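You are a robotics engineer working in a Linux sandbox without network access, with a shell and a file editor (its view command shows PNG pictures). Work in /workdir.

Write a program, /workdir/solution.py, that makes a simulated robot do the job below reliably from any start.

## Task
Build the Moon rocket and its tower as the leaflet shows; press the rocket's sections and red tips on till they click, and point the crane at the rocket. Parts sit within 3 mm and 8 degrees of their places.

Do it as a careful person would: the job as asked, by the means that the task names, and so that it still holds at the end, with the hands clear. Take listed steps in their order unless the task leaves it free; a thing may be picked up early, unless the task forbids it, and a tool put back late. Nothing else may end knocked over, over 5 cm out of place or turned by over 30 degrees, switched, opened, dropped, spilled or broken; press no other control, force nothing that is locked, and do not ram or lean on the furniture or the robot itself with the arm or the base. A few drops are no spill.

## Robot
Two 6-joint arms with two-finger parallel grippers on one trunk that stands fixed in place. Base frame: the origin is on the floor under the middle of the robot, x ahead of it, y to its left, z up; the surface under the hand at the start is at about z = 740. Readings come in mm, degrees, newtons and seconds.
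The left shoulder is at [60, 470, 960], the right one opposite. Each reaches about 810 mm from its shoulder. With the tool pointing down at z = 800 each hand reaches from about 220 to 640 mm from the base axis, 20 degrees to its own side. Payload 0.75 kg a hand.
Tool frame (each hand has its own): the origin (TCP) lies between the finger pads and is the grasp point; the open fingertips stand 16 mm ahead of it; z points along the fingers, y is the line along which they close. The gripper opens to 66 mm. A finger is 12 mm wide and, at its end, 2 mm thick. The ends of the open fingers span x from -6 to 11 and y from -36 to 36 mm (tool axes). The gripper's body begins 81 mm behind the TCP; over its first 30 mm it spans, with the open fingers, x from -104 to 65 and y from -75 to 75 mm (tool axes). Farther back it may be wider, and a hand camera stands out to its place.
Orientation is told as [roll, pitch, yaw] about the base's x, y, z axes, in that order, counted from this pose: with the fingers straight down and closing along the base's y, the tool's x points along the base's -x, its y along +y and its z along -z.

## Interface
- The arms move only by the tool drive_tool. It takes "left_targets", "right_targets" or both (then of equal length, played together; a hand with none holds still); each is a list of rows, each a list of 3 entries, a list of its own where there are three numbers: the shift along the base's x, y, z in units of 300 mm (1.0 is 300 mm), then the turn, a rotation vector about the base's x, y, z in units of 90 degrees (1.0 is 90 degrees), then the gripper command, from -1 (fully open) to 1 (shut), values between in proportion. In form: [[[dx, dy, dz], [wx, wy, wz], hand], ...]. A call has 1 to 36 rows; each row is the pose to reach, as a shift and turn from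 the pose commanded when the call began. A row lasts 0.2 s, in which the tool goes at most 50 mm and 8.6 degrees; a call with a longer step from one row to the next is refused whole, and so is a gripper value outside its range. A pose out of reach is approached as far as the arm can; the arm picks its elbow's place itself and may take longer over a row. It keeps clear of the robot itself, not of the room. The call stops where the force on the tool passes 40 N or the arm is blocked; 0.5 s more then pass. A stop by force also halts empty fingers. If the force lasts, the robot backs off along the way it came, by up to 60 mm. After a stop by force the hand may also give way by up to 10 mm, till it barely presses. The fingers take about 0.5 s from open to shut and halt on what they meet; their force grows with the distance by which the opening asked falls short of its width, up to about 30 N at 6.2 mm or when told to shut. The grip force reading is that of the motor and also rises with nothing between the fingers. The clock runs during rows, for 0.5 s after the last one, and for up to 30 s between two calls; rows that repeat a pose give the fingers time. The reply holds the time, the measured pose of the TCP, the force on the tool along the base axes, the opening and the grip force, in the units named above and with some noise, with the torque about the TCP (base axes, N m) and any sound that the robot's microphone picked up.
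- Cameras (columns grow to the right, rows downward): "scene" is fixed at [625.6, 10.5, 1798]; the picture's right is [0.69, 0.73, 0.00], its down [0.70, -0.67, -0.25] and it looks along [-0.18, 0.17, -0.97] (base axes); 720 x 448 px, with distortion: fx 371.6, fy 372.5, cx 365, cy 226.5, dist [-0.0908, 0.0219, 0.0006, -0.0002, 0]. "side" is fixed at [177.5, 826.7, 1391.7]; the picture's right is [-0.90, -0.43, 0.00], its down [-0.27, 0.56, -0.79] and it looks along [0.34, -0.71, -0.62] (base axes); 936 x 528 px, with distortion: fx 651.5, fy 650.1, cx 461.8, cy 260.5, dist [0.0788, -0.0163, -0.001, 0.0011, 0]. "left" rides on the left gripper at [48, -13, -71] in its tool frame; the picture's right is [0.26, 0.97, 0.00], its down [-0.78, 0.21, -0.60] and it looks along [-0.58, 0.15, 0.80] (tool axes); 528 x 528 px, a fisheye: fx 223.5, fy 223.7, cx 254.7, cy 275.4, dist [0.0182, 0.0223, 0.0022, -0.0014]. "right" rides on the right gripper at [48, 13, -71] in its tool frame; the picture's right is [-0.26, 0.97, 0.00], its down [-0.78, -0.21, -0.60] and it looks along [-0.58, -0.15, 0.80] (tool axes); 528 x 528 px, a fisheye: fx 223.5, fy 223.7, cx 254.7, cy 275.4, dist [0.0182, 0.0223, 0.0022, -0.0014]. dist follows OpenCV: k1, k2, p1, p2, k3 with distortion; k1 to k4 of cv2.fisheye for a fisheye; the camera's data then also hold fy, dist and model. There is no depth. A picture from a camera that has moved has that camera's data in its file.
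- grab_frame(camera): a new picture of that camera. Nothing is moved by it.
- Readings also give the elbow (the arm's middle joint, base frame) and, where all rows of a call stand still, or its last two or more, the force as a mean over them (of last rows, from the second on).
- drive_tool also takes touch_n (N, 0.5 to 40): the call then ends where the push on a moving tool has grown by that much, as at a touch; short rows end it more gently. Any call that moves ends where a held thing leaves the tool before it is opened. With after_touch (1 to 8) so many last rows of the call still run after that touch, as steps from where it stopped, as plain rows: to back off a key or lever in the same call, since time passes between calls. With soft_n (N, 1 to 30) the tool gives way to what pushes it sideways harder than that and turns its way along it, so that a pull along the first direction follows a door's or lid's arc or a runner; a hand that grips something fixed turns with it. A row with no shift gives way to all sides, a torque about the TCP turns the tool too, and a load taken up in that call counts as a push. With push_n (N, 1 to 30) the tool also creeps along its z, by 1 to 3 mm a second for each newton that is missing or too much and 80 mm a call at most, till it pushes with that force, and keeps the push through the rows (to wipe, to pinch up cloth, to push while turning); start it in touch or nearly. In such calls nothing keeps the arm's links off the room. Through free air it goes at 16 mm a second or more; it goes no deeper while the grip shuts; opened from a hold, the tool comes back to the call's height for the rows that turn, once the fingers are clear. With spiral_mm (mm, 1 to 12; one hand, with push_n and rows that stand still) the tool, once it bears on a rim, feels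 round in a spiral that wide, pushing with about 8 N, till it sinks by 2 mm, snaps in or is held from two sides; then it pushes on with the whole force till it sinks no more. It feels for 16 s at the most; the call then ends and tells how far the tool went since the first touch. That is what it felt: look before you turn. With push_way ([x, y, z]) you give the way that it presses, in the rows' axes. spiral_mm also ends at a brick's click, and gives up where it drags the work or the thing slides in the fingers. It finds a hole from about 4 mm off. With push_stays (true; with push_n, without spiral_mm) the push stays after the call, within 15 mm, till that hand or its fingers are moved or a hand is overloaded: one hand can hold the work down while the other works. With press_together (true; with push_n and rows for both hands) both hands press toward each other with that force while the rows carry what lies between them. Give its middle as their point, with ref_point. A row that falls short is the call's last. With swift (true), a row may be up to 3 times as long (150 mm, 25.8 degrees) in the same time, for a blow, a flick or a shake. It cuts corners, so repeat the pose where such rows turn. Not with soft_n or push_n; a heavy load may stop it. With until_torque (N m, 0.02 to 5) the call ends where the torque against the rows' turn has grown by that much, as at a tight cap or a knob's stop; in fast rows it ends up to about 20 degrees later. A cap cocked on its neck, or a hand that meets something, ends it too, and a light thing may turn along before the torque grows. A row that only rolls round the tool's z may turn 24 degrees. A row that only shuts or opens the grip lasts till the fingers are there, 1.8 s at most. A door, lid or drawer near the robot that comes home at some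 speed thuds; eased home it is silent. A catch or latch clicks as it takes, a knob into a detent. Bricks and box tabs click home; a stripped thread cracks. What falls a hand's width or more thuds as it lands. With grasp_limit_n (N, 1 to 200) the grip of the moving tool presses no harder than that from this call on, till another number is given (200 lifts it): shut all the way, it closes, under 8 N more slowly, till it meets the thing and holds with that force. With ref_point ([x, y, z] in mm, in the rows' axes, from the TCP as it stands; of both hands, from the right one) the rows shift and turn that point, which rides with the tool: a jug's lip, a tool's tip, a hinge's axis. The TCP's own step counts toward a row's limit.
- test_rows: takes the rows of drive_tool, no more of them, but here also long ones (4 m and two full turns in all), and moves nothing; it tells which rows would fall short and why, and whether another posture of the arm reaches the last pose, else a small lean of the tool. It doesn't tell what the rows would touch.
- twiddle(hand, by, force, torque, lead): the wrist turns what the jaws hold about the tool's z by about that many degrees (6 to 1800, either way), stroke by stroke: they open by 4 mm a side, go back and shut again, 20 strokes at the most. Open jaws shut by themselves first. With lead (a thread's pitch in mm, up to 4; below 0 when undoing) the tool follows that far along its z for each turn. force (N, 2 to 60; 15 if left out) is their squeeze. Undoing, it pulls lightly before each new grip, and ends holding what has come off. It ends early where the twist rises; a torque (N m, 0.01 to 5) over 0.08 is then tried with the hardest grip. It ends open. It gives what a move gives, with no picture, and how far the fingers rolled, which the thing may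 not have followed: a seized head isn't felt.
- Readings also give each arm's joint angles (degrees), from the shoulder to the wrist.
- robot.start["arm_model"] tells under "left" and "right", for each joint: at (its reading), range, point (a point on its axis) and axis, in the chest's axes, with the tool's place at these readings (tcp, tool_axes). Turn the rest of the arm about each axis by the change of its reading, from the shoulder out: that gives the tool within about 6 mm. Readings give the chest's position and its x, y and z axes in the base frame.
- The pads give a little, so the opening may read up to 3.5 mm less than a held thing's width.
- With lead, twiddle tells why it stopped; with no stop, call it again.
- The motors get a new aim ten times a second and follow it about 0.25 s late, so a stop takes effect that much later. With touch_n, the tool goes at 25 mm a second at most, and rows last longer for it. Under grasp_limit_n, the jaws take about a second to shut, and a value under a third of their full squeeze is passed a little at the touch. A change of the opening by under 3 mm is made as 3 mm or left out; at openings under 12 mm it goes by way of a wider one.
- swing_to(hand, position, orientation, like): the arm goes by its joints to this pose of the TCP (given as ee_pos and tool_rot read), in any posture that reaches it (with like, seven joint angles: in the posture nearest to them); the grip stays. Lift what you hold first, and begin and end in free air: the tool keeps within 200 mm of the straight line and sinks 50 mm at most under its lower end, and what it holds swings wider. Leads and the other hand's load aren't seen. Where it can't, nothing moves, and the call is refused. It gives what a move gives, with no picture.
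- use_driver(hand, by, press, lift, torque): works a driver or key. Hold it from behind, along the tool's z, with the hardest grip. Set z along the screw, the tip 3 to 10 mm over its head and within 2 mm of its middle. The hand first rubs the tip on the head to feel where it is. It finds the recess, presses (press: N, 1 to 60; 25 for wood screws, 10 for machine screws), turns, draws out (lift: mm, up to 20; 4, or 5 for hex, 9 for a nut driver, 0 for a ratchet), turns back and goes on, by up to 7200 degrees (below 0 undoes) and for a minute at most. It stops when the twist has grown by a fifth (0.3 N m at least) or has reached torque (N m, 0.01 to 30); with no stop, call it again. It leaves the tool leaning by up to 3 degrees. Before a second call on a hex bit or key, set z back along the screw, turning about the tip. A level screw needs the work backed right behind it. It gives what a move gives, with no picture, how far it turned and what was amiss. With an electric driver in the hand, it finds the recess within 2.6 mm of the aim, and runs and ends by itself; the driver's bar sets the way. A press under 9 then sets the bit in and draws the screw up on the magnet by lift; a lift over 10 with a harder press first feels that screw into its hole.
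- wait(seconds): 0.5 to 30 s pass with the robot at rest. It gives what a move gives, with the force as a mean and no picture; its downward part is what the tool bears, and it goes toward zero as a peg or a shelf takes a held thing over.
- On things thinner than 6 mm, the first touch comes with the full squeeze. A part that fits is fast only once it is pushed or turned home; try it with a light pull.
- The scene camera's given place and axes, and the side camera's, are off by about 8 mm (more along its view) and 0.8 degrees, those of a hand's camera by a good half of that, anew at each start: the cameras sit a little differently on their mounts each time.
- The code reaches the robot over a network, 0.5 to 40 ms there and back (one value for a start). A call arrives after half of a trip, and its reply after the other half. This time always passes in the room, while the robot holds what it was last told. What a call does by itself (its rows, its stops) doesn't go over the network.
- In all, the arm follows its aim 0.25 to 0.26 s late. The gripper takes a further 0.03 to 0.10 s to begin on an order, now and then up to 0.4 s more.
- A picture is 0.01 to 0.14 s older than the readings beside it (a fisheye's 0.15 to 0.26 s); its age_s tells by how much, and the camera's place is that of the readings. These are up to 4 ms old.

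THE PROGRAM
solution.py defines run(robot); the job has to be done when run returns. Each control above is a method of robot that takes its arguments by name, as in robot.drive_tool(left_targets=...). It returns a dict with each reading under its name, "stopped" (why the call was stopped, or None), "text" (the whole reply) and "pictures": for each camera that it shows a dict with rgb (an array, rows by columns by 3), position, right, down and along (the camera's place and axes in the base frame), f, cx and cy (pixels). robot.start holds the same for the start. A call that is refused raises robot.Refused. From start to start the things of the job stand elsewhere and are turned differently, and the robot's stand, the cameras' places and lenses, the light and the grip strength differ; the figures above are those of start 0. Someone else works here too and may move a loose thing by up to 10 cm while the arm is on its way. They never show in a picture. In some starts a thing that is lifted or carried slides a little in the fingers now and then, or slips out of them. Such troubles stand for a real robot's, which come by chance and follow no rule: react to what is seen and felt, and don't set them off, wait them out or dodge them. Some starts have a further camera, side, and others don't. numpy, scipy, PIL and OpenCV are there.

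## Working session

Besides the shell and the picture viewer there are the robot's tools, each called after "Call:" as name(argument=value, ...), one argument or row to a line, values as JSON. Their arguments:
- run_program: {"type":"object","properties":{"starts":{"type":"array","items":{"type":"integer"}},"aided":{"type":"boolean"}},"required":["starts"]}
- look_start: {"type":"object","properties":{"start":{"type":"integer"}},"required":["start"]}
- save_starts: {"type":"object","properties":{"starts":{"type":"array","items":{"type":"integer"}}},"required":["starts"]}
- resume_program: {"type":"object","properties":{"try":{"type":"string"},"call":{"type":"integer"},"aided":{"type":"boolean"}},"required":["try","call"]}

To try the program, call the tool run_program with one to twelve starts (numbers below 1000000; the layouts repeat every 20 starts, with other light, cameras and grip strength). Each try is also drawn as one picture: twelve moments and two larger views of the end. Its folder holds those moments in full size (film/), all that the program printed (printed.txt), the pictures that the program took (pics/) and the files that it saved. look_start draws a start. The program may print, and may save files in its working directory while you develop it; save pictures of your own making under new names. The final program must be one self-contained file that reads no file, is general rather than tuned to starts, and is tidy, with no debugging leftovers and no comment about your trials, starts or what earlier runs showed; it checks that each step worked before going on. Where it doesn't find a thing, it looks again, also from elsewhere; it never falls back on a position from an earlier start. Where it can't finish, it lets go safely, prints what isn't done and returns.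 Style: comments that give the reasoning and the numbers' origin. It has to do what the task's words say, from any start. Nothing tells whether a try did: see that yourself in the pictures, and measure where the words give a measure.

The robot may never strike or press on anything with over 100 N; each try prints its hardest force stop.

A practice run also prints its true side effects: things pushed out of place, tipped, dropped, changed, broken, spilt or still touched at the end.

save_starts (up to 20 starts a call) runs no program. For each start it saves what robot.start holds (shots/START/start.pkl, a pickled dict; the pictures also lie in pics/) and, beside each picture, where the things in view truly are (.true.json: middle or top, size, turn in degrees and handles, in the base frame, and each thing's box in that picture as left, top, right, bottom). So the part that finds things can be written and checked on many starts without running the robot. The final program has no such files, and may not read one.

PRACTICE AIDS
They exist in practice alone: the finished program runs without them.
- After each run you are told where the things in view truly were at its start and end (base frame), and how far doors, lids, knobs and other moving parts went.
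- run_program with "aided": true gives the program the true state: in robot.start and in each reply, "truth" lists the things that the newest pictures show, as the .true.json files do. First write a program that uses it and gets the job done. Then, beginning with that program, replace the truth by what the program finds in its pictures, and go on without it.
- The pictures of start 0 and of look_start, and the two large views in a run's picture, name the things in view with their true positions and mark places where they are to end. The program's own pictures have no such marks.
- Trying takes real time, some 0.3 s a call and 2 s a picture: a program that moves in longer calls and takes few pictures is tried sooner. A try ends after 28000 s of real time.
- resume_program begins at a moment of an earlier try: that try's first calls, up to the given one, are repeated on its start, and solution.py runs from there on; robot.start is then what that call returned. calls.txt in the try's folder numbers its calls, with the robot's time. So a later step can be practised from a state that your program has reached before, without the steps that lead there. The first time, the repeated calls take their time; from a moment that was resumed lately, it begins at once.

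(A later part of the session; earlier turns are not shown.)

```bash
cd /workdir && cat src/d_vision.py
```

```text
# ------------------------------------------------------------------ pictures

class Picture(Frame):
    """A picture with its lens. T is the camera's pose (right, down, along), as read at first."""

    def __init__(self, data):
        self.data = data
        self.rgb = np.asarray(data["rgb"], np.float32)
        u, _, v = np.linalg.svd(np.c_[data["right"], data["down"], data["along"]])
        self.read = pose(data["position"], u @ v)
        super().__init__(self.read)
        self.focal = float(data["f"])
        self.fisheye = data.get("model") == "fisheye"
        self.fingers = []

    def freeze(self):
        """Leaves a hand's picture where it was taken, and the fingers in it too."""
        self.attach(None)
        for finger in self.fingers:
            finger.attach(self)

    def project(self, points):
        T = self.T
        x, y, z = np.moveaxis((points - T[:3, 3]) @ T[:3, :3], -1, 0)
        k = self.data.get("dist", np.zeros(5))
        if self.fisheye:
            r = np.hypot(x, y) + 1e-9
            angle = np.minimum(np.arctan2(r, z), 1.5)
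            a2 = angle * angle
            scale = angle * (1 + a2 * (k[0] + a2 * (k[1] + a2 * (k[2] + a2 * k[3])))) / r
            x, y = x * scale, y * scale
        else:
            x, y = x / np.maximum(z, 1), y / np.maximum(z, 1)
            r2 = np.minimum(x * x + y * y, 2)
            scale = 1 + r2 * (k[0] + r2 * (k[1] + r2 * k[4]))
            x, y = (x * scale + 2 * k[2] * x * y + k[3] * (r2 + 2 * x * x),
                    y * scale + 2 * k[3] * x * y + k[2] * (r2 + 2 * y * y))
        return np.stack([self.focal * x + self.data["cx"], self.data.get("fy", self.focal) * y + self.data["cy"]], -1)

    def rays(self, pixels):
        """The directions that pixels look along, in the base frame."""
        lens = np.array([[self.focal, 0, self.data["cx"]], [0, self.data.get("fy", self.focal), self.data["cy"]], [0, 0, 1]])
        undistort = cv2.fisheye.undistortPoints if self.fisheye else cv2.undistortPoints
        flat = undistort(pixels.reshape(-1, 1, 2).astype(float), lens, np.array(self.data.get("dist", np.zeros(5)), float))
        return unit(np.c_[flat[:, 0], np.ones(len(flat))]) @ self.T[:3, :3].T

    def shows(self, pixels, margin=6):
        rows, columns = self.rgb.shape[:2]
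        inside = np.all((pixels > margin) & (pixels < (columns - margin, rows - margin)), axis=-1)
        if self.fisheye:  # the lens's image circle is as wide as the picture
            inside &= norm(pixels - (self.data["cx"], self.data["cy"])) < columns / 2 - margin
        return inside

    def sample(self, pixels, image=None):
        """Colours at pixels given as an array of rows x columns x 2."""
        image = self.rgb if image is None else image
        return cv2.remap(image, pixels.astype(np.float32), None, cv2.INTER_LINEAR, borderMode=cv2.BORDER_REPLICATE)


class Edges:
    """The edges of some bodies that a picture should show, one sample every few pixels."""

    FIELDS = "owner group kind local tangent contrast slack weight".split()

    def __init__(self, picture, bodies, wanted, spacing=3.0):
        self.picture, self.bodies = picture, bodies + picture.fingers
        eye = picture.T[:3, 3]
        runs = []
        for body in wanted:
            local_eye = apply(inverse(body.T), eye)
            lines = [(*edge, STEP) for solid in body.shape.solids for edge in solid.edges(local_eye)]
            runs += [(self.bodies.index(body), *line) for line in lines + body.shape.lines]
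        sizes = [len(run[1]) for run in runs]
        self.owner, self.kind = (np.repeat([run[k] for run in runs], sizes) for k in (0, 3))
        self.local, self.tangent = (np.vstack([run[k] for run in runs]) for k in (1, 2))
        self.group = np.repeat(np.arange(len(runs)), sizes)
        self.contrast, self.slack, self.weight = np.zeros((sum(sizes), 3)), np.ones((sum(sizes), 2)), np.ones(sum(sizes))
        self.place()
        strides = np.r_[0, np.minimum(norm(np.diff(self.pixels, axis=0)), spacing)]
        self.keep(picture.shows(self.pixels) & (np.diff(np.cumsum(strides) // spacing, prepend=-1) > 0))
        self.judge()

    def keep(self, mask):
        for field in self.FIELDS:
            setattr(self, field, getattr(self, field)[mask])
        self.place()

    def place(self):
        """Projects the samples. 'across' is how far (px) an edge moves for each mm that it is shifted."""
        poses = np.array([body.T for body in self.bodies])[self.owner]
        self.points = np.einsum("nij,nj->ni", poses[:, :3, :3], self.local) + poses[:, :3, 3]
        tangent = np.einsum("nij,nj->ni", poses[:, :3, :3], self.tangent)
        self.sight = self.points - self.picture.T[:3, 3]
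        self.side = unit(np.cross(self.sight, tangent))
        self.pixels, ahead, beside = self.picture.project(self.points + 0.1 * np.stack([0 * tangent, tangent, self.side]))
        self.along = unit(ahead - self.pixels)
        self.normal = self.along[:, ::-1] * (-1, 1)
        rate = 10 * ((beside - self.pixels) * self.normal).sum(1)
        self.normal *= np.sign(rate)[:, None]
        self.across = self.side * abs(rate)[:, None]
        self.doubt = np.array([body.shape.doubt for body in self.bodies])[self.owner] * abs(rate)

    def judge(self):
        """Casts rays 0.3 and 2.2 px to both sides: drops hidden samples, and distrusts crowded ones."""
        offsets = np.array([-2.2, -0.3, 0.3, 2.2])[:, None, None] / self.picture.focal
        rays = unit(unit(self.sight) + offsets * self.side).reshape(-1, 3)
        found = cast(self.bodies, self.picture.T[:3, 3], rays)
        far_a, a, b, far_b = zip(*(np.split(field, 4) for field in found))
        distance = norm(self.sight)
        own = [(hit[1] == self.owner) & (abs(hit[0] - distance) < 2 + 0.03 * distance) for hit in (a, b)]
        free = np.minimum(a[0], b[0]) > 0.97 * distance - 2
        # Light comes from above, so tops are brighter than walls.
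        shade = [PAINT_LOG[hit[3]] + np.log(0.65 + 0.35 * np.maximum(hit[2][:, 2:], 0)) for hit in (a, b)]
        self.contrast = shade[1] - shade[0]
        self.slack = np.c_[0.3 * np.maximum(PAINT_SLACK[a[3]], PAINT_SLACK[b[3]]) + 0.45 * abs(self.contrast.mean(1)),
                           np.hypot(HUE_SLACK[a[3]], HUE_SLACK[b[3]])]
        rounded = np.array([body.shape.rounded for body in self.bodies] + [False])

        def alike(p, q):
            smooth = ((p[2] * q[2]).sum(1) > 0.85) & (abs(p[0] - q[0]) < 0.08 * p[0])
            return (p[1] == q[1]) & (p[3] == q[3]) & (smooth | rounded[p[1]])

        self.weight = np.where(alike(a, far_a) & alike(b, far_b), 1.0, 0.15)
        faint = (self.kind == DARK_LINE) & (norm(self.across) < 1.15)  # thinner than half a pixel
        self.keep((own[0] | own[1]) & free & ~faint & (alike(a, b) == (self.kind != STEP)))

    def rates(self, free):
        """How far (px) each sample moves for a unit step of each column of the spreads of the free things."""
        rates = 0
        for thing, sigma in free.items():
            sign = np.array([body.rides(thing) - self.picture.rides(thing) for body in self.bodies])[self.owner]
            rates = rates + np.c_[self.across, np.cross(self.points - thing.T[:3, 3], self.across)] @ sigma * sign[:, None]
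        return rates

    def precision(self):
        """Each sample scatters by 0.3 px, and all along one edge may share a bias of 0.15 px and the model's error."""
        return self.weight / (0.3 ** 2 + (0.15 ** 2 + self.doubt ** 2) * np.bincount(self.group, self.weight)[self.group])

    def search(self, reach):
        """Finds what could be each edge within reach (px): offsets and likelihoods, samples x candidates."""
        offsets = np.arange(-2 * int(reach) - 10, 2 * int(reach) + 11) / 2
        line = self.pixels[:, None] + offsets[:, None] * self.normal[:, None]
        colour = np.mean([self.picture.sample(line + k * self.along[:, None]) for k in (-1, 0, 1)], axis=0)
        level = gaussian_filter1d(colour.mean(2), 4, axis=1) + 25
        response = norm(gaussian_filter1d(colour, 1.4, axis=1, order=1)) / level / 0.035
        for kind, channel, width, faint in ((DARK_LINE, (0.33, 0.33, 0.33), 2.2, 0.0012),
                                            (YELLOW_LINE, (-0.5, -0.5, 1), 3.6, 0.0015)):
            rows = self.kind == kind
            ridge = gaussian_filter1d(colour[rows] @ channel, width, axis=1, order=2, truncate=6)
            response[rows] = np.maximum(ridge, 0) / level[rows] / faint
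        before, here, after = response[:, 7:-9], response[:, 8:-8], response[:, 9:-7]
        peak = (here > before) & (here >= after)
        likely = np.where(peak, here ** 2 / (here ** 2 + 1), 0)
        # The change of colour across a true edge is about what the two paints give.
        logs = np.log(colour + 6)
        miss = logs[:, 12:-4] - logs[:, 4:-12] - self.contrast[:, None]
        bright = miss.mean(2)
        cost = (bright / self.slack[:, :1]) ** 2 + (norm(miss - bright[..., None]) / self.slack[:, 1:]) ** 2
        likely *= np.where(self.kind[:, None] == STEP, 0.08 + 0.92 * np.exp(-cost / 2), 1)
        where = offsets[8:-8] + 0.25 * (after - before) / np.maximum(2 * here - before - after, 1e-9) * peak
        best = np.argsort(-likely, axis=1)[:, :2 + int(reach) // 3]
        return np.take_along_axis(where, best, 1), np.take_along_axis(likely, best, 1)


def agreement(found, moved, blur):
    """Shares of the candidates, and each sample's support, once the model's edges have moved so far (px)."""
    where, likely = found
    share = likely * np.exp(-0.5 * ((where - moved[..., None]) / np.reshape(blur, (-1, 1))) ** 2)
    return share, share.sum(-1)


def settle(found, rates, weight, prior, start, blurs):
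    """Least squares with soft matches, from coarse to fine. Returns the steps, their information, a score."""
    x = start
    for blur in blurs:
        share, support = agreement(found, rates @ x, blur)
        aim = (share * found[0]).sum(1) / (support + 1e-9)
        w = weight * support / (support + 0.15) * np.minimum(1, 1.7 * blurs[-1] / blur)
        information = rates.T @ (rates * w[:, None]) + np.eye(len(x))
        x = np.linalg.solve(information, rates.T @ (w * aim) - prior)
    support = agreement(found, rates @ x, blurs[-1])[1]
    return x, information, (weight * np.log1p(support / 0.15)).sum() * 0.5 - 0.5 * ((x + prior) ** 2).sum()


class Fit:
    """Moves things until the edges of the wanted bodies lie on those in some pictures.

    free maps each thing that may move (a body, a hand, the camera) to the spread of its pose;
    what rides on it moves along. The spreads in linked share their columns, which come first."""

    def __init__(self, pictures, bodies, wanted, free, linked=None, reach=(6, 3), guesses=0):
        linked = linked or {}
        ends = np.cumsum([max([0] + [sigma.shape[1] for sigma in linked.values()])]
                         + [sigma.shape[1] for sigma in free.values()])
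        self.free = {thing: np.zeros((6, ends[-1])) for thing in [*linked, *free]}
        for thing, sigma in linked.items():
            self.free[thing][:, :ends[0]] = sigma
        for (thing, sigma), first, last in zip(free.items(), ends, ends[1:]):
            self.free[thing][:, first:last] = sigma
        self.before = {thing: thing.local for thing in self.free}
        self.x, self.information, self.support = np.zeros(ends[-1]), np.eye(ends[-1]), None
        for number, pixels in enumerate(reach):
            self.edges = [Edges(picture, bodies, wanted, spacing=3.0 if pixels < 8 else 5.0) for picture in pictures]
            self.edges = [edges for edges in self.edges if len(edges.owner)]
            if not self.edges:
                break
            found = np.concatenate([edges.search(pixels) for edges in self.edges], axis=1)
            rates = np.vstack([edges.rates(self.free) for edges in self.edges])
            weight = np.concatenate([edges.precision() for edges in self.edges])
            starts, widest = [0 * self.x], pixels / 2
            if guesses and number == 0:
                widest = max(1.5, pixels / 6)
                trials = np.random.default_rng(0).normal(size=(guesses, len(self.x)))
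                trials *= np.linspace(0, 1.3, guesses)[:, None]
                some = slice(None, None, 1 + len(weight) // 250)
                support = agreement(found[:, some], trials @ rates[some].T, widest)[1]
                starts += list(trials[np.argsort(-np.log1p(support / 0.15) @ weight[some])[:6]])
            doubt = np.concatenate([edges.doubt for edges in self.edges])
            blurs = np.hypot(np.r_[np.geomspace(widest, 0.7, 6 + int(pixels) // 2), 0.7, 0.7][:, None], 0.7 * doubt)
            step, self.information, _ = max(
                (settle(found, rates, weight, self.x, start, blurs) for start in starts), key=lambda result: result[2])
            self.support = agreement(found, rates @ step, blurs[-1])[1]
            self.x = self.x + step
            for thing, sigma in self.free.items():
                thing.T = nudge(thing.T, sigma @ step)

    def undo(self):
        for thing, local in self.before.items():
            thing.local = local

    def seen(self, *bodies):
        """The share of these bodies' expected edges that the pictures bear out, and their number.

        Thin lines don't count: from afar they are too faint, and a grid also fits when it is a square off."""
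        weight = np.concatenate([[]] + [edges.weight * (edges.kind != DARK_LINE)
                                        * np.array([body in bodies for body in edges.bodies])[edges.owner] for edges in self.edges])
        return (weight @ (self.support > 0.15) / weight.sum(), weight.sum()) if weight.any() else (0.0, 0.0)
```

```bash
cd /workdir && cat src/e_arm.py src/f_rig.py
```

```text
# ------------------------------------------------------------------ the arm's chain

OPEN = 66.0
TOOL_DOWN = pose(axes=np.diag([-1.0, 1.0, -1.0]))


def tool_pose(place, angles):
    """A pose from the position and the roll, pitch and yaw of the readings."""
    return pose(place, Rotation.from_euler("xyz", angles, degrees=True).as_matrix()) @ TOOL_DOWN


class Chain:
    """One arm's kinematics, with its lengths and ranges from robot.start["arm_model"].

    The six angles (radians) are the heading of the arm, the pitch of the upper arm from upright,
    the elbow, the forearm's roll, the wrist's pitch and the tool's roll, the same way round for both arms."""

    def __init__(self, model, chest):
        joints = [0, 1, 3, 4, 5, 6]  # the third entry of the model is a joint that these arms lack
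        points, at = np.array(model["point"]) + chest, np.radians(model["at"])
        self.shoulder = points[1]
        self.upper, self.fore = norm(points[3] - points[1]), norm(points[5] - points[3])
        self.hand = norm(np.array(model["tcp"]) + chest - points[5])
        # The upper arm is cranked: shoulder and elbow aren't in line with its joint's zero.
        self.crank = np.arccos((points[3, 2] - points[1, 2]) / self.upper)
        heading = at[0] * model["axis"][0][2]
        self.crank *= np.sign((points[3] - points[1])[:2] @ (np.cos(heading), np.sin(heading)))
        self.crank -= at[1]
        self.limits = np.radians(model["range"])[joints]

    def frames(self, q):
        """Each joint's point and axis, and the tool's pose."""
        def about(axis, angle):
            return rotation(np.eye(3)[axis] * angle)

        waist = about(2, q[0])
        elbow = self.shoulder + waist @ about(1, q[1] + self.crank) @ (0, 0, self.upper)
        fore = waist @ about(1, q[1] + q[2] - np.pi / 2)
        wrist = elbow + fore[:, 0] * self.fore
        rolled = fore @ about(0, q[3])
        hand = rolled @ about(1, q[4]) @ about(0, q[5])
        tool = pose(wrist + hand[:, 0] * self.hand, np.c_[-hand[:, 2], hand[:, 1], hand[:, 0]])
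        points = np.array([self.shoulder, self.shoulder, elbow, wrist, wrist, wrist])
        axes = np.array([(0, 0, 1), waist[:, 1], waist[:, 1], fore[:, 0], rolled[:, 1], hand[:, 0]])
        return points, axes, tool

    def jacobian(self, q):
        points, axes, tool = self.frames(q)
        return np.c_[np.cross(axes, tool[:3, 3] - points), axes].T

    def burden(self, q):
        """The torques (N m) that the links' weights put on the joints, from a guess at their masses."""
        points, axes, tool = self.frames(q)
        links = (1, (points[1] + points[2]) / 2, 7.8), (2, 0.4 * points[2] + 0.6 * points[3], 7.2), \
            (5, points[3] + 90 * tool[:3, 2] - 10 * tool[:3, 0], 6.5)  # the last joint before it, its middle, N
        return sum((np.cross(middle - points, (0, 0, -weight / 1000)) * axes).sum(1) * (np.arange(6) <= joint)
                   for joint, middle, weight in links)

    def wrist(self, T):
        return T[..., :3, 3] - self.hand * T[..., :3, 2] - self.shoulder

    def stretch(self, T):
        """The wrist's distance from the shoulder, as a share of the longest."""
        return norm(self.wrist(T)) / (self.upper + self.fore)

    def angles(self, T):
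        """The angles for one or many tool poses. Too far a wrist gives an all but straight arm.

        The elbow is up and the wrist's pitch positive, so no way between two postures crosses a singular one."""
        wrist = self.wrist(T)
        far = np.minimum(norm(wrist), 0.998 * (self.upper + self.fore))
        heading, rise = np.arctan2(wrist[..., 1], wrist[..., 0]), np.arctan2(wrist[..., 2], norm(wrist[..., :2]))
        upper = rise + np.arccos(np.clip((self.upper ** 2 + far ** 2 - self.fore ** 2) / (2 * self.upper * far), -1, 1))
        fore = rise - np.arccos(np.clip((self.fore ** 2 + far ** 2 - self.upper ** 2) / (2 * self.fore * far), -1, 1))
        along = np.stack([np.cos(heading) * np.cos(fore), np.sin(heading) * np.cos(fore), np.sin(fore)], -1)
        left = np.stack([-np.sin(heading), np.cos(heading), 0 * heading], -1)
        hand = np.stack([along, left, np.cross(along, left)], -2) @ T[..., :3, :3]
        lift = np.pi / 2 - upper - self.crank
        return np.stack([heading, lift, np.pi / 2 - fore - lift, np.arctan2(hand[..., 1, 2], -hand[..., 2, 2]),
                         np.arccos(np.clip(hand[..., 0, 2], -1, 1)), np.arctan2(hand[..., 0, 1], -hand[..., 0, 0])], -1)


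class Arm(Frame):
    """An arm with its hand. T is the tool's true pose, as far as the pictures have told it."""

    # What makes the readings wrong: offsets of the six joints, of the shoulder's place and of the
    # tool, and a small remainder that changes with the posture.
    DOUBT = np.r_[np.radians([1.2, 1, 1, 2.5, 2.5, 3.5]), 4, 4, 4, 0.7, 0.7, 0.7, np.radians([0.2, 0.2, 0.2]),
                  0.9, 0.9, 0.9, np.radians([0.2, 0.2, 0.2])]
    REMAINDER = slice(15, 21)
    # Measured from commands and readings: a joint hangs by SAG for each N m that it bears, and friction lets it
    # trail its command whichever way it last went, by PLAY and by DRAG for each N m.
    SAG = np.radians([0, 0.185, 0.165, 1, 0.45, 0])
    PLAY = np.radians([0.25, 0.2, 0.35, 0.08, 0.06, 0.25])
    DRAG = np.radians([0, 0.075, 0, 0, 0, 0])
    # N mm for each radian that a joint is kept from its command, from the force readings in a press.
    STIFFNESS = 1000 * np.array([85, 265, 227, 54, 70, 20])

    def __init__(self, hand, start):
        self.hand, self.side = hand, 1 if hand == "left" else -1
        model, chest = start["arm_model"][hand], np.array(start["chest position"])
        self.chain = Chain(model, chest)
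        self.error = np.zeros(len(self.DOUBT))
        super().__init__(np.eye(4))
        tool = pose(np.array(model["tcp"]) + chest, Rotation.from_matrix(np.array(model["tool_axes"]).T).as_matrix())
        self.given_mount = inverse(tool) @ Picture(start["pictures"][hand]).read
        self.mount = self.given_mount
        self.held, self.opening = None, OPEN
        self.read(start)
        self.take_over(self.chain.frames(self.q)[2])
        # The camera sits a little off its told place (4 mm, half a degree); the fingers in its picture show how.
        picture = self.mounted(Picture(start["pictures"][hand]))
        Fit([picture], [], picture.fingers[::2], {picture: spread(4, 4, 4, 0.35, 0.35, 0.35)}, None, (30, 10, 4), 3000)
        self.mount = picture.local

    def mounted(self, picture):
        """Makes a picture of this hand's camera ride on the hand, with the fingers as they are now."""
        picture.parent, picture.local = self, self.mount
        picture.fingers = [Body("finger", shape, self.T @ shift(0, side * self.width / 2, 0), self)
                           for side in (-1, 1) for shape in FINGERS[side]]
        return picture

    def take_over(self, command):
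        """Goes on from a command that the robot has set by itself."""
        self.command, self.slack, self.bias = command, np.zeros(6), np.zeros(6)

    def lead(self, q, slack):
        """How far the command must lead the joints, when they have taken up this share (-1 to 1) of their play."""
        burden = self.chain.burden(q)
        return self.bias - self.SAG * burden + slack * (self.PLAY + self.DRAG * abs(burden))

    def read(self, reply):
        self.width, self.force = reply[self.hand + "_gripper_width"], np.array(reply[self.hand + "_wrist_force"])
        self.locate(tool_pose(reply[self.hand + "_ee_pos"], reply[self.hand + "_tool_rot"]))

    def locate(self, reading=None):
        if reading is not None:
            self.q = self.chain.angles(reading)
        self.T = self.tool_at(self.q)

    def tool_at(self, q):
        """The tool's true pose where the joints read q."""
        joints, place, tool, remainder = np.split(self.error, (6, 9, 15))
        return nudge(self.chain.frames(q + joints)[2] @ nudge(np.eye(4), tool), remainder + np.r_[place, 0, 0, 0])

    def angles(self, T):
        """What the joints must read for the tool to be truly at T (one pose or many)."""
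        joints, place, tool, remainder = np.split(self.error, (6, 9, 15))
        T = T.copy()
        T[..., :3, 3] -= place + remainder[:3]
        T[..., :3, :3] = rotation(-remainder[3:]) @ T[..., :3, :3]
        return self.chain.angles(T @ inverse(nudge(np.eye(4), tool))) - joints

    def sensitivity(self):
        """The step of the tool's pose for a unit of each error."""
        return np.c_[self.chain.jacobian(self.q + self.error[:6]), np.eye(6, 3), np.kron(np.eye(2), self.T[:3, :3]),
                     np.eye(6)]

    def line(self, start, goal, stride):
        """Joint angles along a straight way between poses, in steps of at most stride (mm, or sixths of a degree)."""
        step = gap(start, goal)
        count = int(max(norm(step[:3]), 6 * np.degrees(norm(step[3:]))) / stride) + 1
        return list(self.angles(np.array([nudge(start, step * k / count) for k in range(1, count + 1)])))

    def sweep(self, start, goal):
        """Joint angles that turn evenly from one posture to another, in steps well within a row's limit."""
        step = goal - start
        rates = np.array([self.chain.jacobian(start + share * step) @ step for share in (0, 0.25, 0.5, 0.75, 1)])
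        count = int(max(norm(rates[:, :3]).max() / 28, np.degrees(max(norm(rates[:, 3:]).max(), abs(step).max())) / 5.5)) + 1
        return [start + step * k / count for k in range(1, count + 1)]

    def yielding(self):
        """How far each joint's command must be set off for the tool to push straight down with 1 N.

        Simply commanding a lower pose would push sideways too, by up to half as much."""
        return -self.chain.jacobian(self.q)[2] / self.STIFFNESS

    def commands(self, path, push=0.0):
        """The poses to command so that the joints read these angles in spite of their friction, pushing down (N)."""
        # The robot misses each command by 0.1 degrees or so. A joint that is right already is better left to stick.
        moving = abs(np.array(path) - self.q).max(0) > np.radians(0.06)
        poses, before, pushed = [], self.q, push * self.yielding()
        for q in path:
            self.slack = moving * np.clip(self.slack + (q - before) / np.radians(0.03), -1, 1)
            poses.append(self.chain.frames(q + pushed + self.lead(q, self.slack))[2])
            before = q
        return poses

    def row(self, T):
        step = gap(self.command, T)
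        return [list(step[:3] / 300), list(np.degrees(step[3:]) / 90), float(1 - 2 * self.opening / OPEN)]
# ------------------------------------------------------------------ the robot and what it knows

class Rig:
    """Both arms and the things on the table, kept in step with the pictures.

    One covariance covers the errors of both arms and the places of the landmarks (pad and trays),
    so that every picture of a landmark also calibrates the arm that took it."""

    def __init__(self, robot):
        self.robot, self.reply = robot, robot.start
        self.arms = [Arm(hand, robot.start) for hand in ("left", "right")]
        self.things, self.landmarks, self.sounds = [], [], []
        self.covariance = np.diag(np.tile(Arm.DOUBT, 2) ** 2)
        size = len(Arm.DOUBT)
        self.states = {arm: np.arange(size) + k * size for k, arm in enumerate(self.arms)}

    def take_command(self, arm):
        """Rows count from the commanded pose, which no reading tells; a swing to a pose just above makes it known."""
        place, angles = np.add(self.reply[arm.hand + "_ee_pos"], (0, 0, 15)), list(self.reply[arm.hand + "_tool_rot"])
        self.reply = self.robot.swing_to(hand=arm.hand, position=list(place), orientation=angles,
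                                         like=list(self.reply[arm.hand + "_joint angles"]))
        arm.read(self.reply)
        arm.take_over(tool_pose(place, angles))

    def add_landmarks(self, bodies):
        """Takes on landmarks from a fixed camera, which may have seen them all up to 25 mm off the same way."""
        first = len(self.covariance)
        self.covariance = np.pad(self.covariance, (0, 3 * len(bodies)))
        self.covariance[first:, first:] = np.kron(np.ones((len(bodies), len(bodies))), np.diag([12.0, 12.0, 0.0]) ** 2)
        for k, body in enumerate(bodies):
            self.states[body] = first + 3 * k + np.arange(3)
            self.loosen(body, 5)
        self.landmarks += bodies
        self.things += bodies

    def loosen(self, landmark, doubt):
        """Allows for a landmark having shifted by doubt (mm), and turned by as much at 150 mm from its middle."""
        self.covariance[self.states[landmark], self.states[landmark]] += np.square([doubt, doubt, doubt / 150])

    def forget(self, arm, way):
        """The remainder of an arm's error is another one after a way (mm) of 150 or so.

        The other errors are let to wander a little too, or many pictures from one place would make them too sure."""
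        states, kept = self.states[arm][Arm.REMAINDER], np.exp(-(way / 150) ** 2)
        arm.error[Arm.REMAINDER] *= kept
        arm.bias *= 0.5 + kept / 2
        self.covariance[states] *= kept
        self.covariance[:, states] *= kept
        self.covariance[states, states] += (1.02 - kept ** 2) * Arm.DOUBT[Arm.REMAINDER] ** 2
        self.covariance[self.states[arm], self.states[arm]] += (0.004 * Arm.DOUBT) ** 2

    def shoot(self, arm):
        picture = Picture(self.robot.grab_frame(camera=arm.hand)["pictures"][arm.hand])
        arm.locate(picture.read @ inverse(arm.given_mount))
        return arm.mounted(picture)

    def fit(self, picture, wanted, free=None, reach=(6, 3), guesses=0):
        """Fits the arms, the landmarks and the free things to a picture; accept() or undo() must follow."""
        root = np.linalg.cholesky(self.covariance)
        linked = {arm: arm.sensitivity() @ root[self.states[arm]] for arm in self.arms}
        linked.update({body: np.eye(6)[:, [0, 1, 5]] @ root[self.states[body]] for body in self.landmarks})
        return Fit([picture], self.things, wanted, free or {}, linked, reach, guesses)

    def accept(self, fit):
        root, size = np.linalg.cholesky(self.covariance), len(self.covariance)
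        self.covariance = root @ np.linalg.inv(fit.information)[:size, :size] @ root.T
        for arm in self.arms:
            arm.error += root[self.states[arm]] @ fit.x[:size]
            arm.locate()

    def drive(self, arm, poses, rest=0, **options):
        """Commands poses, in as many calls as it takes; a stop ends them."""
        poses, start = poses + poses[-1:] * rest, arm.T
        for first in range(0, len(poses), 36):
            batch = poses[first:first + 36]
            self.reply = self.robot.drive_tool(**{arm.hand + "_targets": [arm.row(T) for T in batch]}, **options)
            arm.command = batch[-1]
            self.sounds += [line for line in self.reply["text"].splitlines() if line.startswith("heard")]
            if self.reply["stopped"]:
                break
        for each in self.arms:
            each.read(self.reply)
        if "commanded pose is now the measured one" in self.reply["text"]:
            arm.take_over(arm.chain.frames(arm.q)[2])
        step = gap(start, arm.T)
        self.forget(arm, norm(step[:3]) + 200 * norm(step[3:]))
        arm.locate()

    def follow(self, arm, path, rest=1, free=True, **options):
        """Runs through joint angles. A way that ends in free air tells how far the command must lead the joints."""
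        self.drive(arm, arm.commands(path), rest, **options)
        if free and not self.reply["stopped"]:
            # Most of what one move misses by is chance, so only a part of it is learned.
            arm.bias += 0.45 * (arm.chain.angles(arm.command) - arm.q - arm.lead(arm.q, arm.slack))

    def move(self, arm, goal, stride=20, rest=1, free=True, **options):
        self.follow(arm, arm.line(arm.T, goal, stride), rest, free, **options)

    def grip(self, arm, opening, force=200):
        arm.opening = opening
        self.drive(arm, [arm.command], 2, grasp_limit_n=force)

    def press(self, arm, forces, done=lambda: False):
        """Pushes straight down with each force (N) in turn until done(), and lets up again."""
        start, load, now = arm.q + arm.lead(arm.q, arm.slack), arm.yielding(), 0
        for force in forces:
            self.drive(arm, [arm.chain.frames(start + f * load)[2] for f in np.linspace(now, force, 4)[1:]], 2)
            now = force
            # The robot would stop at a reading of 40 N.
            if self.reply["stopped"] or done() or norm(arm.force) > 34:
                break
        self.let_up(arm)

    def let_up(self, arm):
        """Brings the command back to where the hand is, so that it no longer pushes."""
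        rest = arm.q + arm.lead(arm.q, arm.slack / 2)
        self.drive(arm, [arm.chain.frames(q)[2] for q in np.linspace(arm.chain.angles(arm.command), rest, 6)[1:]], 1)

    def stir(self, arm, centre, radius, force):
        """Takes the tool out from a pose, round it and back while it bears down, for a part to drop into its hole."""
        angles = np.radians(np.arange(0, 481, 24))
        radii = radius * np.minimum(np.minimum(angles, angles[::-1]) / np.radians(72), 1)
        path = arm.angles(np.array([shift(r * np.cos(a), r * np.sin(a)) @ centre for a, r in zip(angles, radii)]))
        self.drive(arm, arm.commands(path, force), 1)
```

```bash
cd /workdir && cat src/g_plan.py src/i_steps.py
```

```text
# ------------------------------------------------------------------ planning

GRIP_POINT = shift(2, 0, 6)  # the middle of the pads' ends, in the tool's frame
FINGER_GAP = 8.0  # between each open finger and the part: thrice the usual error of an approach
ROUND = 15  # a round part is tried at headings this far apart


class Kind:
    """How the parts of one shape are handled.

    period is the turn that leaves the shape the same, width its size between the fingers,
    grips the points (x, z) for the middle of the pads, headings the ways that the hand may face.
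    neck is the height of a shoulder that the fingertips can push on, and their opening there; force is the grip (N)."""

    def __init__(self, name, period, width, grips, headings=(0,), neck=None, force=24):
        self.name, self.shape, self.period, self.width = name, SHAPES[name], period, width
        self.neck, self.force = neck, force
        self.opening = min(OPEN, width + 2 * FINGER_GAP)
        self.skin = self.shape.skin(6)
        self.spins = np.array([turn("z", angle) for angle in range(0, 360, period)])
        tilts = [sign * tilt for tilt in (12, 24, 34, 43, 49, 54, 62, 75, 90, 105) for sign in (1, -1)] + [0]
        options = list(itertools.product(enumerate(grips), headings, tilts))
        self.holds = np.array([upright(x, 0, z, heading) @ turn("y", -tilt) @ TOOL_DOWN @ inverse(GRIP_POINT)
                               for (_, (x, z)), heading, tilt in options])
        # An upright hand sees the pad best and presses straightest; the first grip is the surest.
        self.costs = np.array([0.4 * (tilt / 45) ** 2 + 0.2 * rank for (rank, _), _, tilt in options])


KINDS = {kind.name: kind for kind in (
    Kind("tail", 90, 60.2, [(0, 23)], range(0, 90, ROUND)),
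    Kind("fin", 360, 3.8, [(4, 25), (10, 22), (16, 18)], (0, 180), force=200),
    Kind("first", ROUND, 50.2, [(0, 60), (0, 70)], neck=(80.4, 22)),
    Kind("booster", ROUND, 26, [(0, 80), (0, 91)]),
    Kind("tip", ROUND, 26, [(0, 13)], neck=(26, 9), force=19),  # a thin shell: the full squeeze of 30 N can shatter it
    Kind("ring", ROUND, 50.2, [(0, 14)], neck=(16.2, 22.5)),
    Kind("second", ROUND, 50.2, [(0, 34)], neck=(56.6, 16.5)),
    Kind("third", ROUND, 35, [(0, 21)], neck=(39.6, 12.5)),
    Kind("capsule", ROUND, 25, [(0, 15)], neck=(27.3, 5.5)),
    Kind("escape", ROUND, 14.8, [(0, 14)], neck=(11.2, 9.5)),
    Kind("tower", 90, 26.4, [(0, 80), (0, 92)]),
    Kind("crane", 360, 26, [(0, 19), (-7, 20), (-13, 21), (-19, 21)], (0, 180)),
)}


class Outline:
    """An arm's hand and forearm as points, to measure how much room they have.

    Room is the distance from the nearest thing as a share of what is comfortable:
    5 mm for the fingers and what they carry, 15 mm for the rest, whose size is less well known."""

    LEAST = 0.4

    def __init__(self, arm):
        self.arm = arm
        y = -13 * arm.side
        self.body = Shape([box(*span, "hand") for span in (
            (-35, 25, -80, 80, -103, -72), (-30, 30, -20, 20, -135, -103),  # the fingers' rail, the motor
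            (25, 63, y - 12, y + 12, -95, -75),  # the camera
            (-122, -77, -22, 22, -142, -92), (-77, -30, -22, 22, -142, -100),  # an unused camera, its bracket
            (-45, 25, -40, 40, -220, -135))]).skin(9)  # the wrist
        blade, knuckle = FINGERS[1]
        self.finger = np.vstack([blade.skin(4), knuckle.skin(8)])
        self.forearm = Shape([box(0, arm.chain.fore, -30, 30, -30, 30, "hand")]).skin(20)

    def room(self, q, opening, bodies, load=np.zeros((0, 3)), between=None):
        """The room at the joint angles q. load are points that ride with the tool, between a body amid the fingers."""
        joints, axes, _ = self.arm.chain.frames(q + self.arm.error[:6])
        finger = self.finger + (0, opening / 2, 0)
        points = np.vstack([apply(self.arm.tool_at(q), np.vstack([finger, finger * (1, -1, 1), load, self.body])),
                            apply(pose(joints[2], np.c_[axes[3], axes[1], np.cross(axes[3], axes[1])]), self.forearm)])
        comfort = np.where(np.arange(len(points)) < 2 * len(finger) + len(load), 5.0, 15.0)
        room = ((points[:, 2] - TABLE_Z) / comfort).min()
        if between:
            room = min(room, between.distance(points[comfort > 5]).min() / 10)
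        for body in bodies:
            local = apply(inverse(body.T), points)
            near = np.all((local > body.shape.low - 45) & (local < body.shape.high + 45), axis=1)
            if near.any():
                room = min(room, (body.shape.distance(local[near]) / comfort[near]).min())
        return room


def strain(arm, tools):
    """How awkward tool poses are for an arm: 0 for an easy one, inf for one that it can't take."""
    q, stretch = arm.angles(tools), arm.chain.stretch(tools)
    spare = np.degrees(np.minimum(q - arm.chain.limits[:, 0], arm.chain.limits[:, 1] - q))
    roll, pitch, spin = np.moveaxis(np.degrees(q[..., 3:]), -1, 0)
    # A straight elbow or wrist is singular: small shifts of the tool then need large turns.
    cost = (np.maximum(stretch - 0.9, 0) / 0.065) ** 3 + (np.maximum(stretch - 0.985, 0) / 0.005) ** 2 \
        + (np.maximum(32 - pitch, 0) / 12) ** 2 + 0.5 * (roll / 90) ** 2 + 0.3 * (spin / 150) ** 2
    # What lies just beyond a straight arm is reached by leaning the hand.
    possible = (stretch < 1.008) & (stretch > 0.4) & (pitch > 14) & np.all(spare > (5, 2, 2, 12, 5, 12), axis=-1)
    return np.where(possible, cost, np.inf)


def leaned(arm, tool, pivot):
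    """The tool's pose, leaned about a point toward the shoulder if the arm would be too straight.

    3.5 degrees is what the play of a peg or slot takes while it is only just entered."""
    wrist = arm.chain.wrist(tool)
    excess = norm(wrist) * (1 - 0.988 / arm.chain.stretch(tool))
    axis = np.cross(wrist, wrist + arm.chain.shoulder - pivot) * (1, 1, 0)
    angle = np.clip(excess * norm(wrist) / (norm(axis) + 1), 0, np.radians(3.5))
    return pose(pivot, rotation(unit(axis) * angle)) @ shift(*-pivot) @ tool


class Station:
    """A pose that a part may be put at or taken from, coming straight down by rise (mm)."""

    def __init__(self, T, rise, step=None):
        self.T, self.rise, self.step = T, rise, step


class Leg:
    """One carry: an arm takes a part in this hold and puts it at a station.

    At each end, spin is the turn of the part's shape that is meant, and rise the height at which the hand is free."""

    def __init__(self, planner, take, put):
        _, arm, hold, _ = take
        self.arm, self.hold, self.station = planner.outlines[arm].arm, planner.kind.holds[hold], planner.stations[put[0]]
        self.spin, self.end_spin = (planner.kind.spins[end[3]] for end in (take, put))
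        self.rise, self.end_rise = (planner.rises[end[0], hold, end[3]] for end in (take, put))


class Planner:
    """Finds the cheapest series of carries that brings a part to one of its goals.

    A part that no one hand can both take and fit is set down on the way and taken anew.
    Postures are priced all at once; the slow test for room is made only for those on the cheapest series."""

    LEG_COST = 4.0  # a further carry is about as risky as the most awkward posture

    def __init__(self, outlines, part, goals, rests, bodies):
        self.outlines, self.kind = outlines, KINDS[part.name]
        self.bodies = [body for body in bodies if body is not part]
        self.stations = [Station(part.T, 0)] + goals + rests
        self.goals = np.arange(len(goals)) + 1
        kind, places = self.kind, np.array([station.T for station in self.stations])
        self.tools = places[:, None, None] @ kind.spins @ kind.holds[:, None]  # station, hold, spin
        # The hand has to get high enough for the fingertips to clear the part, or for the part to clear its peg.
        tops = np.array([apply(T, kind.skin)[:, 2].max() for T in places])
        self.rises = np.maximum(tops[:, None, None] + 22 - self.tools[..., 2, 3],
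                                np.array([station.rise for station in self.stations])[:, None, None])
        raised = self.tools.copy()
        raised[..., 2, 3] += self.rises
        self.costs = np.stack([np.maximum(strain(outline.arm, self.tools), strain(outline.arm, raised))
                               for outline in outlines], 1) + kind.costs[:, None] / 2  # station, arm, hold, spin
        for k, outline in enumerate(outlines):
            corners = outline.body[ConvexHull(outline.body).vertices]
            self.costs[:, k][(self.tools[..., 2, :3] @ corners.T).min(-1) + self.tools[..., 2, 3] < TABLE_Z + 6] = np.inf
        self.tested = np.zeros(self.costs.shape, bool)
        self.least = self.costs.min(-1)

    def test(self, index):
        station, arm, hold, spin = index
        outline, tool = self.outlines[arm], self.tools[station, hold, spin]
        part, room = Body(self.kind.name, self.kind.shape, self.stations[station].T), 1.0
        # The test begins 3 mm up, since the fingertips are meant to come close to what a low part stands on.
        for height in np.linspace(3, self.rises[station, hold, spin], 3):
            q = outline.arm.angles(leaned(outline.arm, shift(0, 0, height) @ tool, part.T[:3, 3] + (0, 0, height)))
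            room = min(room, outline.room(q, self.kind.opening, self.bodies, between=part))
            if room < outline.LEAST:
                break
        self.costs[index] += 8 * (1 - room) ** 2 if room >= outline.LEAST else np.inf
        self.tested[index] = True
        self.least[index[:3]] = self.costs[index[:3]].min()

    def cheapest(self):
        """The cost and the takes and puts (station, arm, hold, spin) of the cheapest series of up to three carries."""
        least = self.least.reshape(len(self.stations), -1)
        reached, trail, best = np.r_[0, np.full(len(least) - 1, np.inf)], [], (np.inf, [])
        for _ in range(3):
            taken = reached[:, None] + least
            put = taken.min(0) + least + self.LEG_COST
            trail.insert(0, (taken.argmin(0), put.argmin(1)))
            reached = put.min(1)
            station = self.goals[reached[self.goals].argmin()]
            if reached[station] < best[0]:
                best = reached[station], []
                for came_from, carried_by in trail:
                    way = np.unravel_index(carried_by[station], self.least.shape[1:])
                    ends = came_from[carried_by[station]], station
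                    best[1][:0] = [(end, *way, self.costs[(end, *way)].argmin()) for end in ends]
                    station = ends[0]
            reached[self.goals] = np.inf
        return best

    def plan(self):
        """The cost of the cheapest series with room enough, and its first carry (None if there is no series)."""
        for _ in range(3000):
            cost, series = self.cheapest()
            untested = [index for index in series if not self.tested[index]]
            if not series:
                break
            if not untested:
                self.series = series
                return cost, Leg(self, *series[:2])
            for index in untested:
                self.test(index)
        return np.inf, None


def floor_under(landmarks, spots):
    """The height of the flat surface under spots (x, y), and how far each is from the nearest edge of one."""
    height, margin = np.full(len(spots), TABLE_Z), np.full(len(spots), np.inf)
    for body in landmarks:
        floor = body.shape.solids[0].corners.max(0)
        beyond = (abs((spots - body.T[:2, 3]) @ body.T[:2, :2]) - floor[:2]).max(1)
        height[beyond < 0] += floor[2]
        margin = np.minimum(margin, abs(beyond))
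    return height, margin


def lattice(low, high, spacing):
    return np.stack(np.meshgrid(*(np.arange(a, b, spacing) for a, b in zip(low, high))), -1).reshape(-1, 2)


def resting_places(landmarks, things, kind):
    """Free, flat spots between and on the landmarks, where a part can be set down upright."""
    outline = ConvexHull(np.vstack([apply(body.T, body.shape.solids[0].corners)[:, :2] for body in landmarks]))
    grid, foot = lattice(outline.min_bound, outline.max_bound, 12), norm(kind.skin[kind.skin[:, 2] < 1, :2]).max()
    grid = grid[(grid @ outline.equations[:, :2].T + outline.equations[:, 2]).max(1) < -foot]
    height, margin = floor_under(landmarks, grid)
    spots, flat = np.c_[grid, height], margin > foot + 10
    for body in things:
        solids = [solid for solid in body.shape.solids if solid.corners[:, 2].max() > PAD_TOP + 1] \
            if body in landmarks else body.shape.solids
        for solid, height in itertools.product(solids, (3, 10)):
            flat &= solid.distance(apply(inverse(body.T), spots + (0, 0, height))) > kind.shape.radius_xy + 14
    chosen = []
    for spot in spots[flat]:
        if all(norm(spot - other) > 30 for other in chosen):
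            chosen.append(spot)
    return [Station(upright(*spot, yaw), 15) for spot in chosen for yaw in range(0, kind.period, 30)]


def route(outline, goal, bodies):
    """Joint angles that take the hand and its load up, across and down to a pose, as low as there is room."""
    arm = outline.arm
    load = apply(arm.held.local, KINDS[arm.held.name].skin) if arm.held else np.zeros((0, 3))
    bodies = [body for body in bodies if not body.rides(arm)]

    def room(path):
        return min(outline.room(q, max(arm.width, arm.opening), bodies, load) for q in path)

    def raised(T, z):
        """T at another height, drawn in toward the shoulder where the arm would get too straight."""
        high = shift(0, 0, z - T[2, 3]) @ T
        wrist, longest = arm.chain.wrist(high), max(0.97 * (arm.chain.upper + arm.chain.fore), norm(arm.chain.wrist(T)))
        inward = max(norm(wrist[:2]) - np.sqrt(max(longest ** 2 - wrist[2] ** 2, 1)), 0)
        return shift(*-inward * unit(wrist[:2])) @ high

    ends, options = (arm.T, goal), []
    for extra in (0, 20, 45, 75, 110, 150, 200, 260):
        tops = [raised(T, max(arm.T[2, 3], goal[2, 3]) + extra) for T in ends]
        up, down = arm.line(arm.T, tops[0], 20), arm.line(tops[1], goal, 20)
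        across = arm.sweep(up[-1], arm.angles(tops[1]))
        fine = [a + share * (b - a) for a, b in zip([up[-1]] + across, across) for share in (0.5, 1)]
        # Fast travel wants more than twice the room of slow work; the ways up and down begin where it is tight.
        margin = min(room([up[-1]] + fine) / 2.4, room(up[1:] + down[:-1] + [up[-1]]) / 0.8)
        # The arm trails its command, so it would cut the corners if their rows weren't repeated.
        options.append((margin, up + up[-1:] + across + across[-1:] + down))
        if margin >= 1:
            break
    margin, path = max(options, key=lambda option: option[0])
    return path if margin > 0.3 else None
# ------------------------------------------------------------------ the leaflet

class Step:
    """One part's place: its pose on the part of an earlier step (base; None is the pad).

    entry is the height above that place at which the part first meets its peg or slot,
    and aside how far along the base's x it must keep from that place on its way down."""

    def __init__(self, title, name, base, local, entry, clicks=False, aside=0.0):
        self.title, self.name, self.base, self.local = title, name, base, local
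        self.entry, self.clicks, self.aside, self.part = entry, clicks, aside, None


def leaflet_steps():
    """The leaflet's steps in its order; the steps within one inner list may come in any order."""
    tail = Step("tail section", "tail", None, upright(ROCKET_X, 0, PAD_TOP, 45), 9.9)
    fins = [Step("fin", "fin", tail, turn("z", yaw) @ shift(FIN_RADIUS), 34.2) for yaw in (0, 90, 180, 270)]
    first = Step("first stage", "first", tail, shift(z=34.2), 8.9, True)
    # A booster stands only 1.4 mm from the tail, and would land on its rim if it came straight down.
    boosters = [Step("booster", "booster", None, shift(ROCKET_X + side * BOOSTER_OFFSET, 0, PAD_TOP), 11.9, aside=side * 7)
                for side in (-1, 1)]
    tips = [Step("red tip", "tip", booster, shift(z=99.1), 7.8, True) for booster in boosters]
    ring = Step("black ring", "ring", first, shift(z=80.4), 8.9, True)
    second = Step("second stage", "second", ring, shift(z=16.2), 9.0, True)
    third = Step("third stage", "third", second, shift(z=56.6), 8.8, True)
    capsule = Step("capsule", "capsule", third, shift(z=39.6), 7.8, True)
    escape = Step("escape tower", "escape", capsule, shift(z=27.3), 6.6, True)
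    lower = Step("lower tower section", "tower", None, shift(TOWER_X, 0, PAD_TOP), 11.9)
    upper = Step("upper tower section", "tower", lower, shift(z=100.2), 11.8)
    crane = Step("crane", "crane", upper, shift(z=100.2), 11.8)  # its jib is along the pad's x, toward the rocket
    return [[tail], fins, [first], boosters, tips, [ring], [second], [third], [capsule], [escape], [lower], [upper], [crane]]
```

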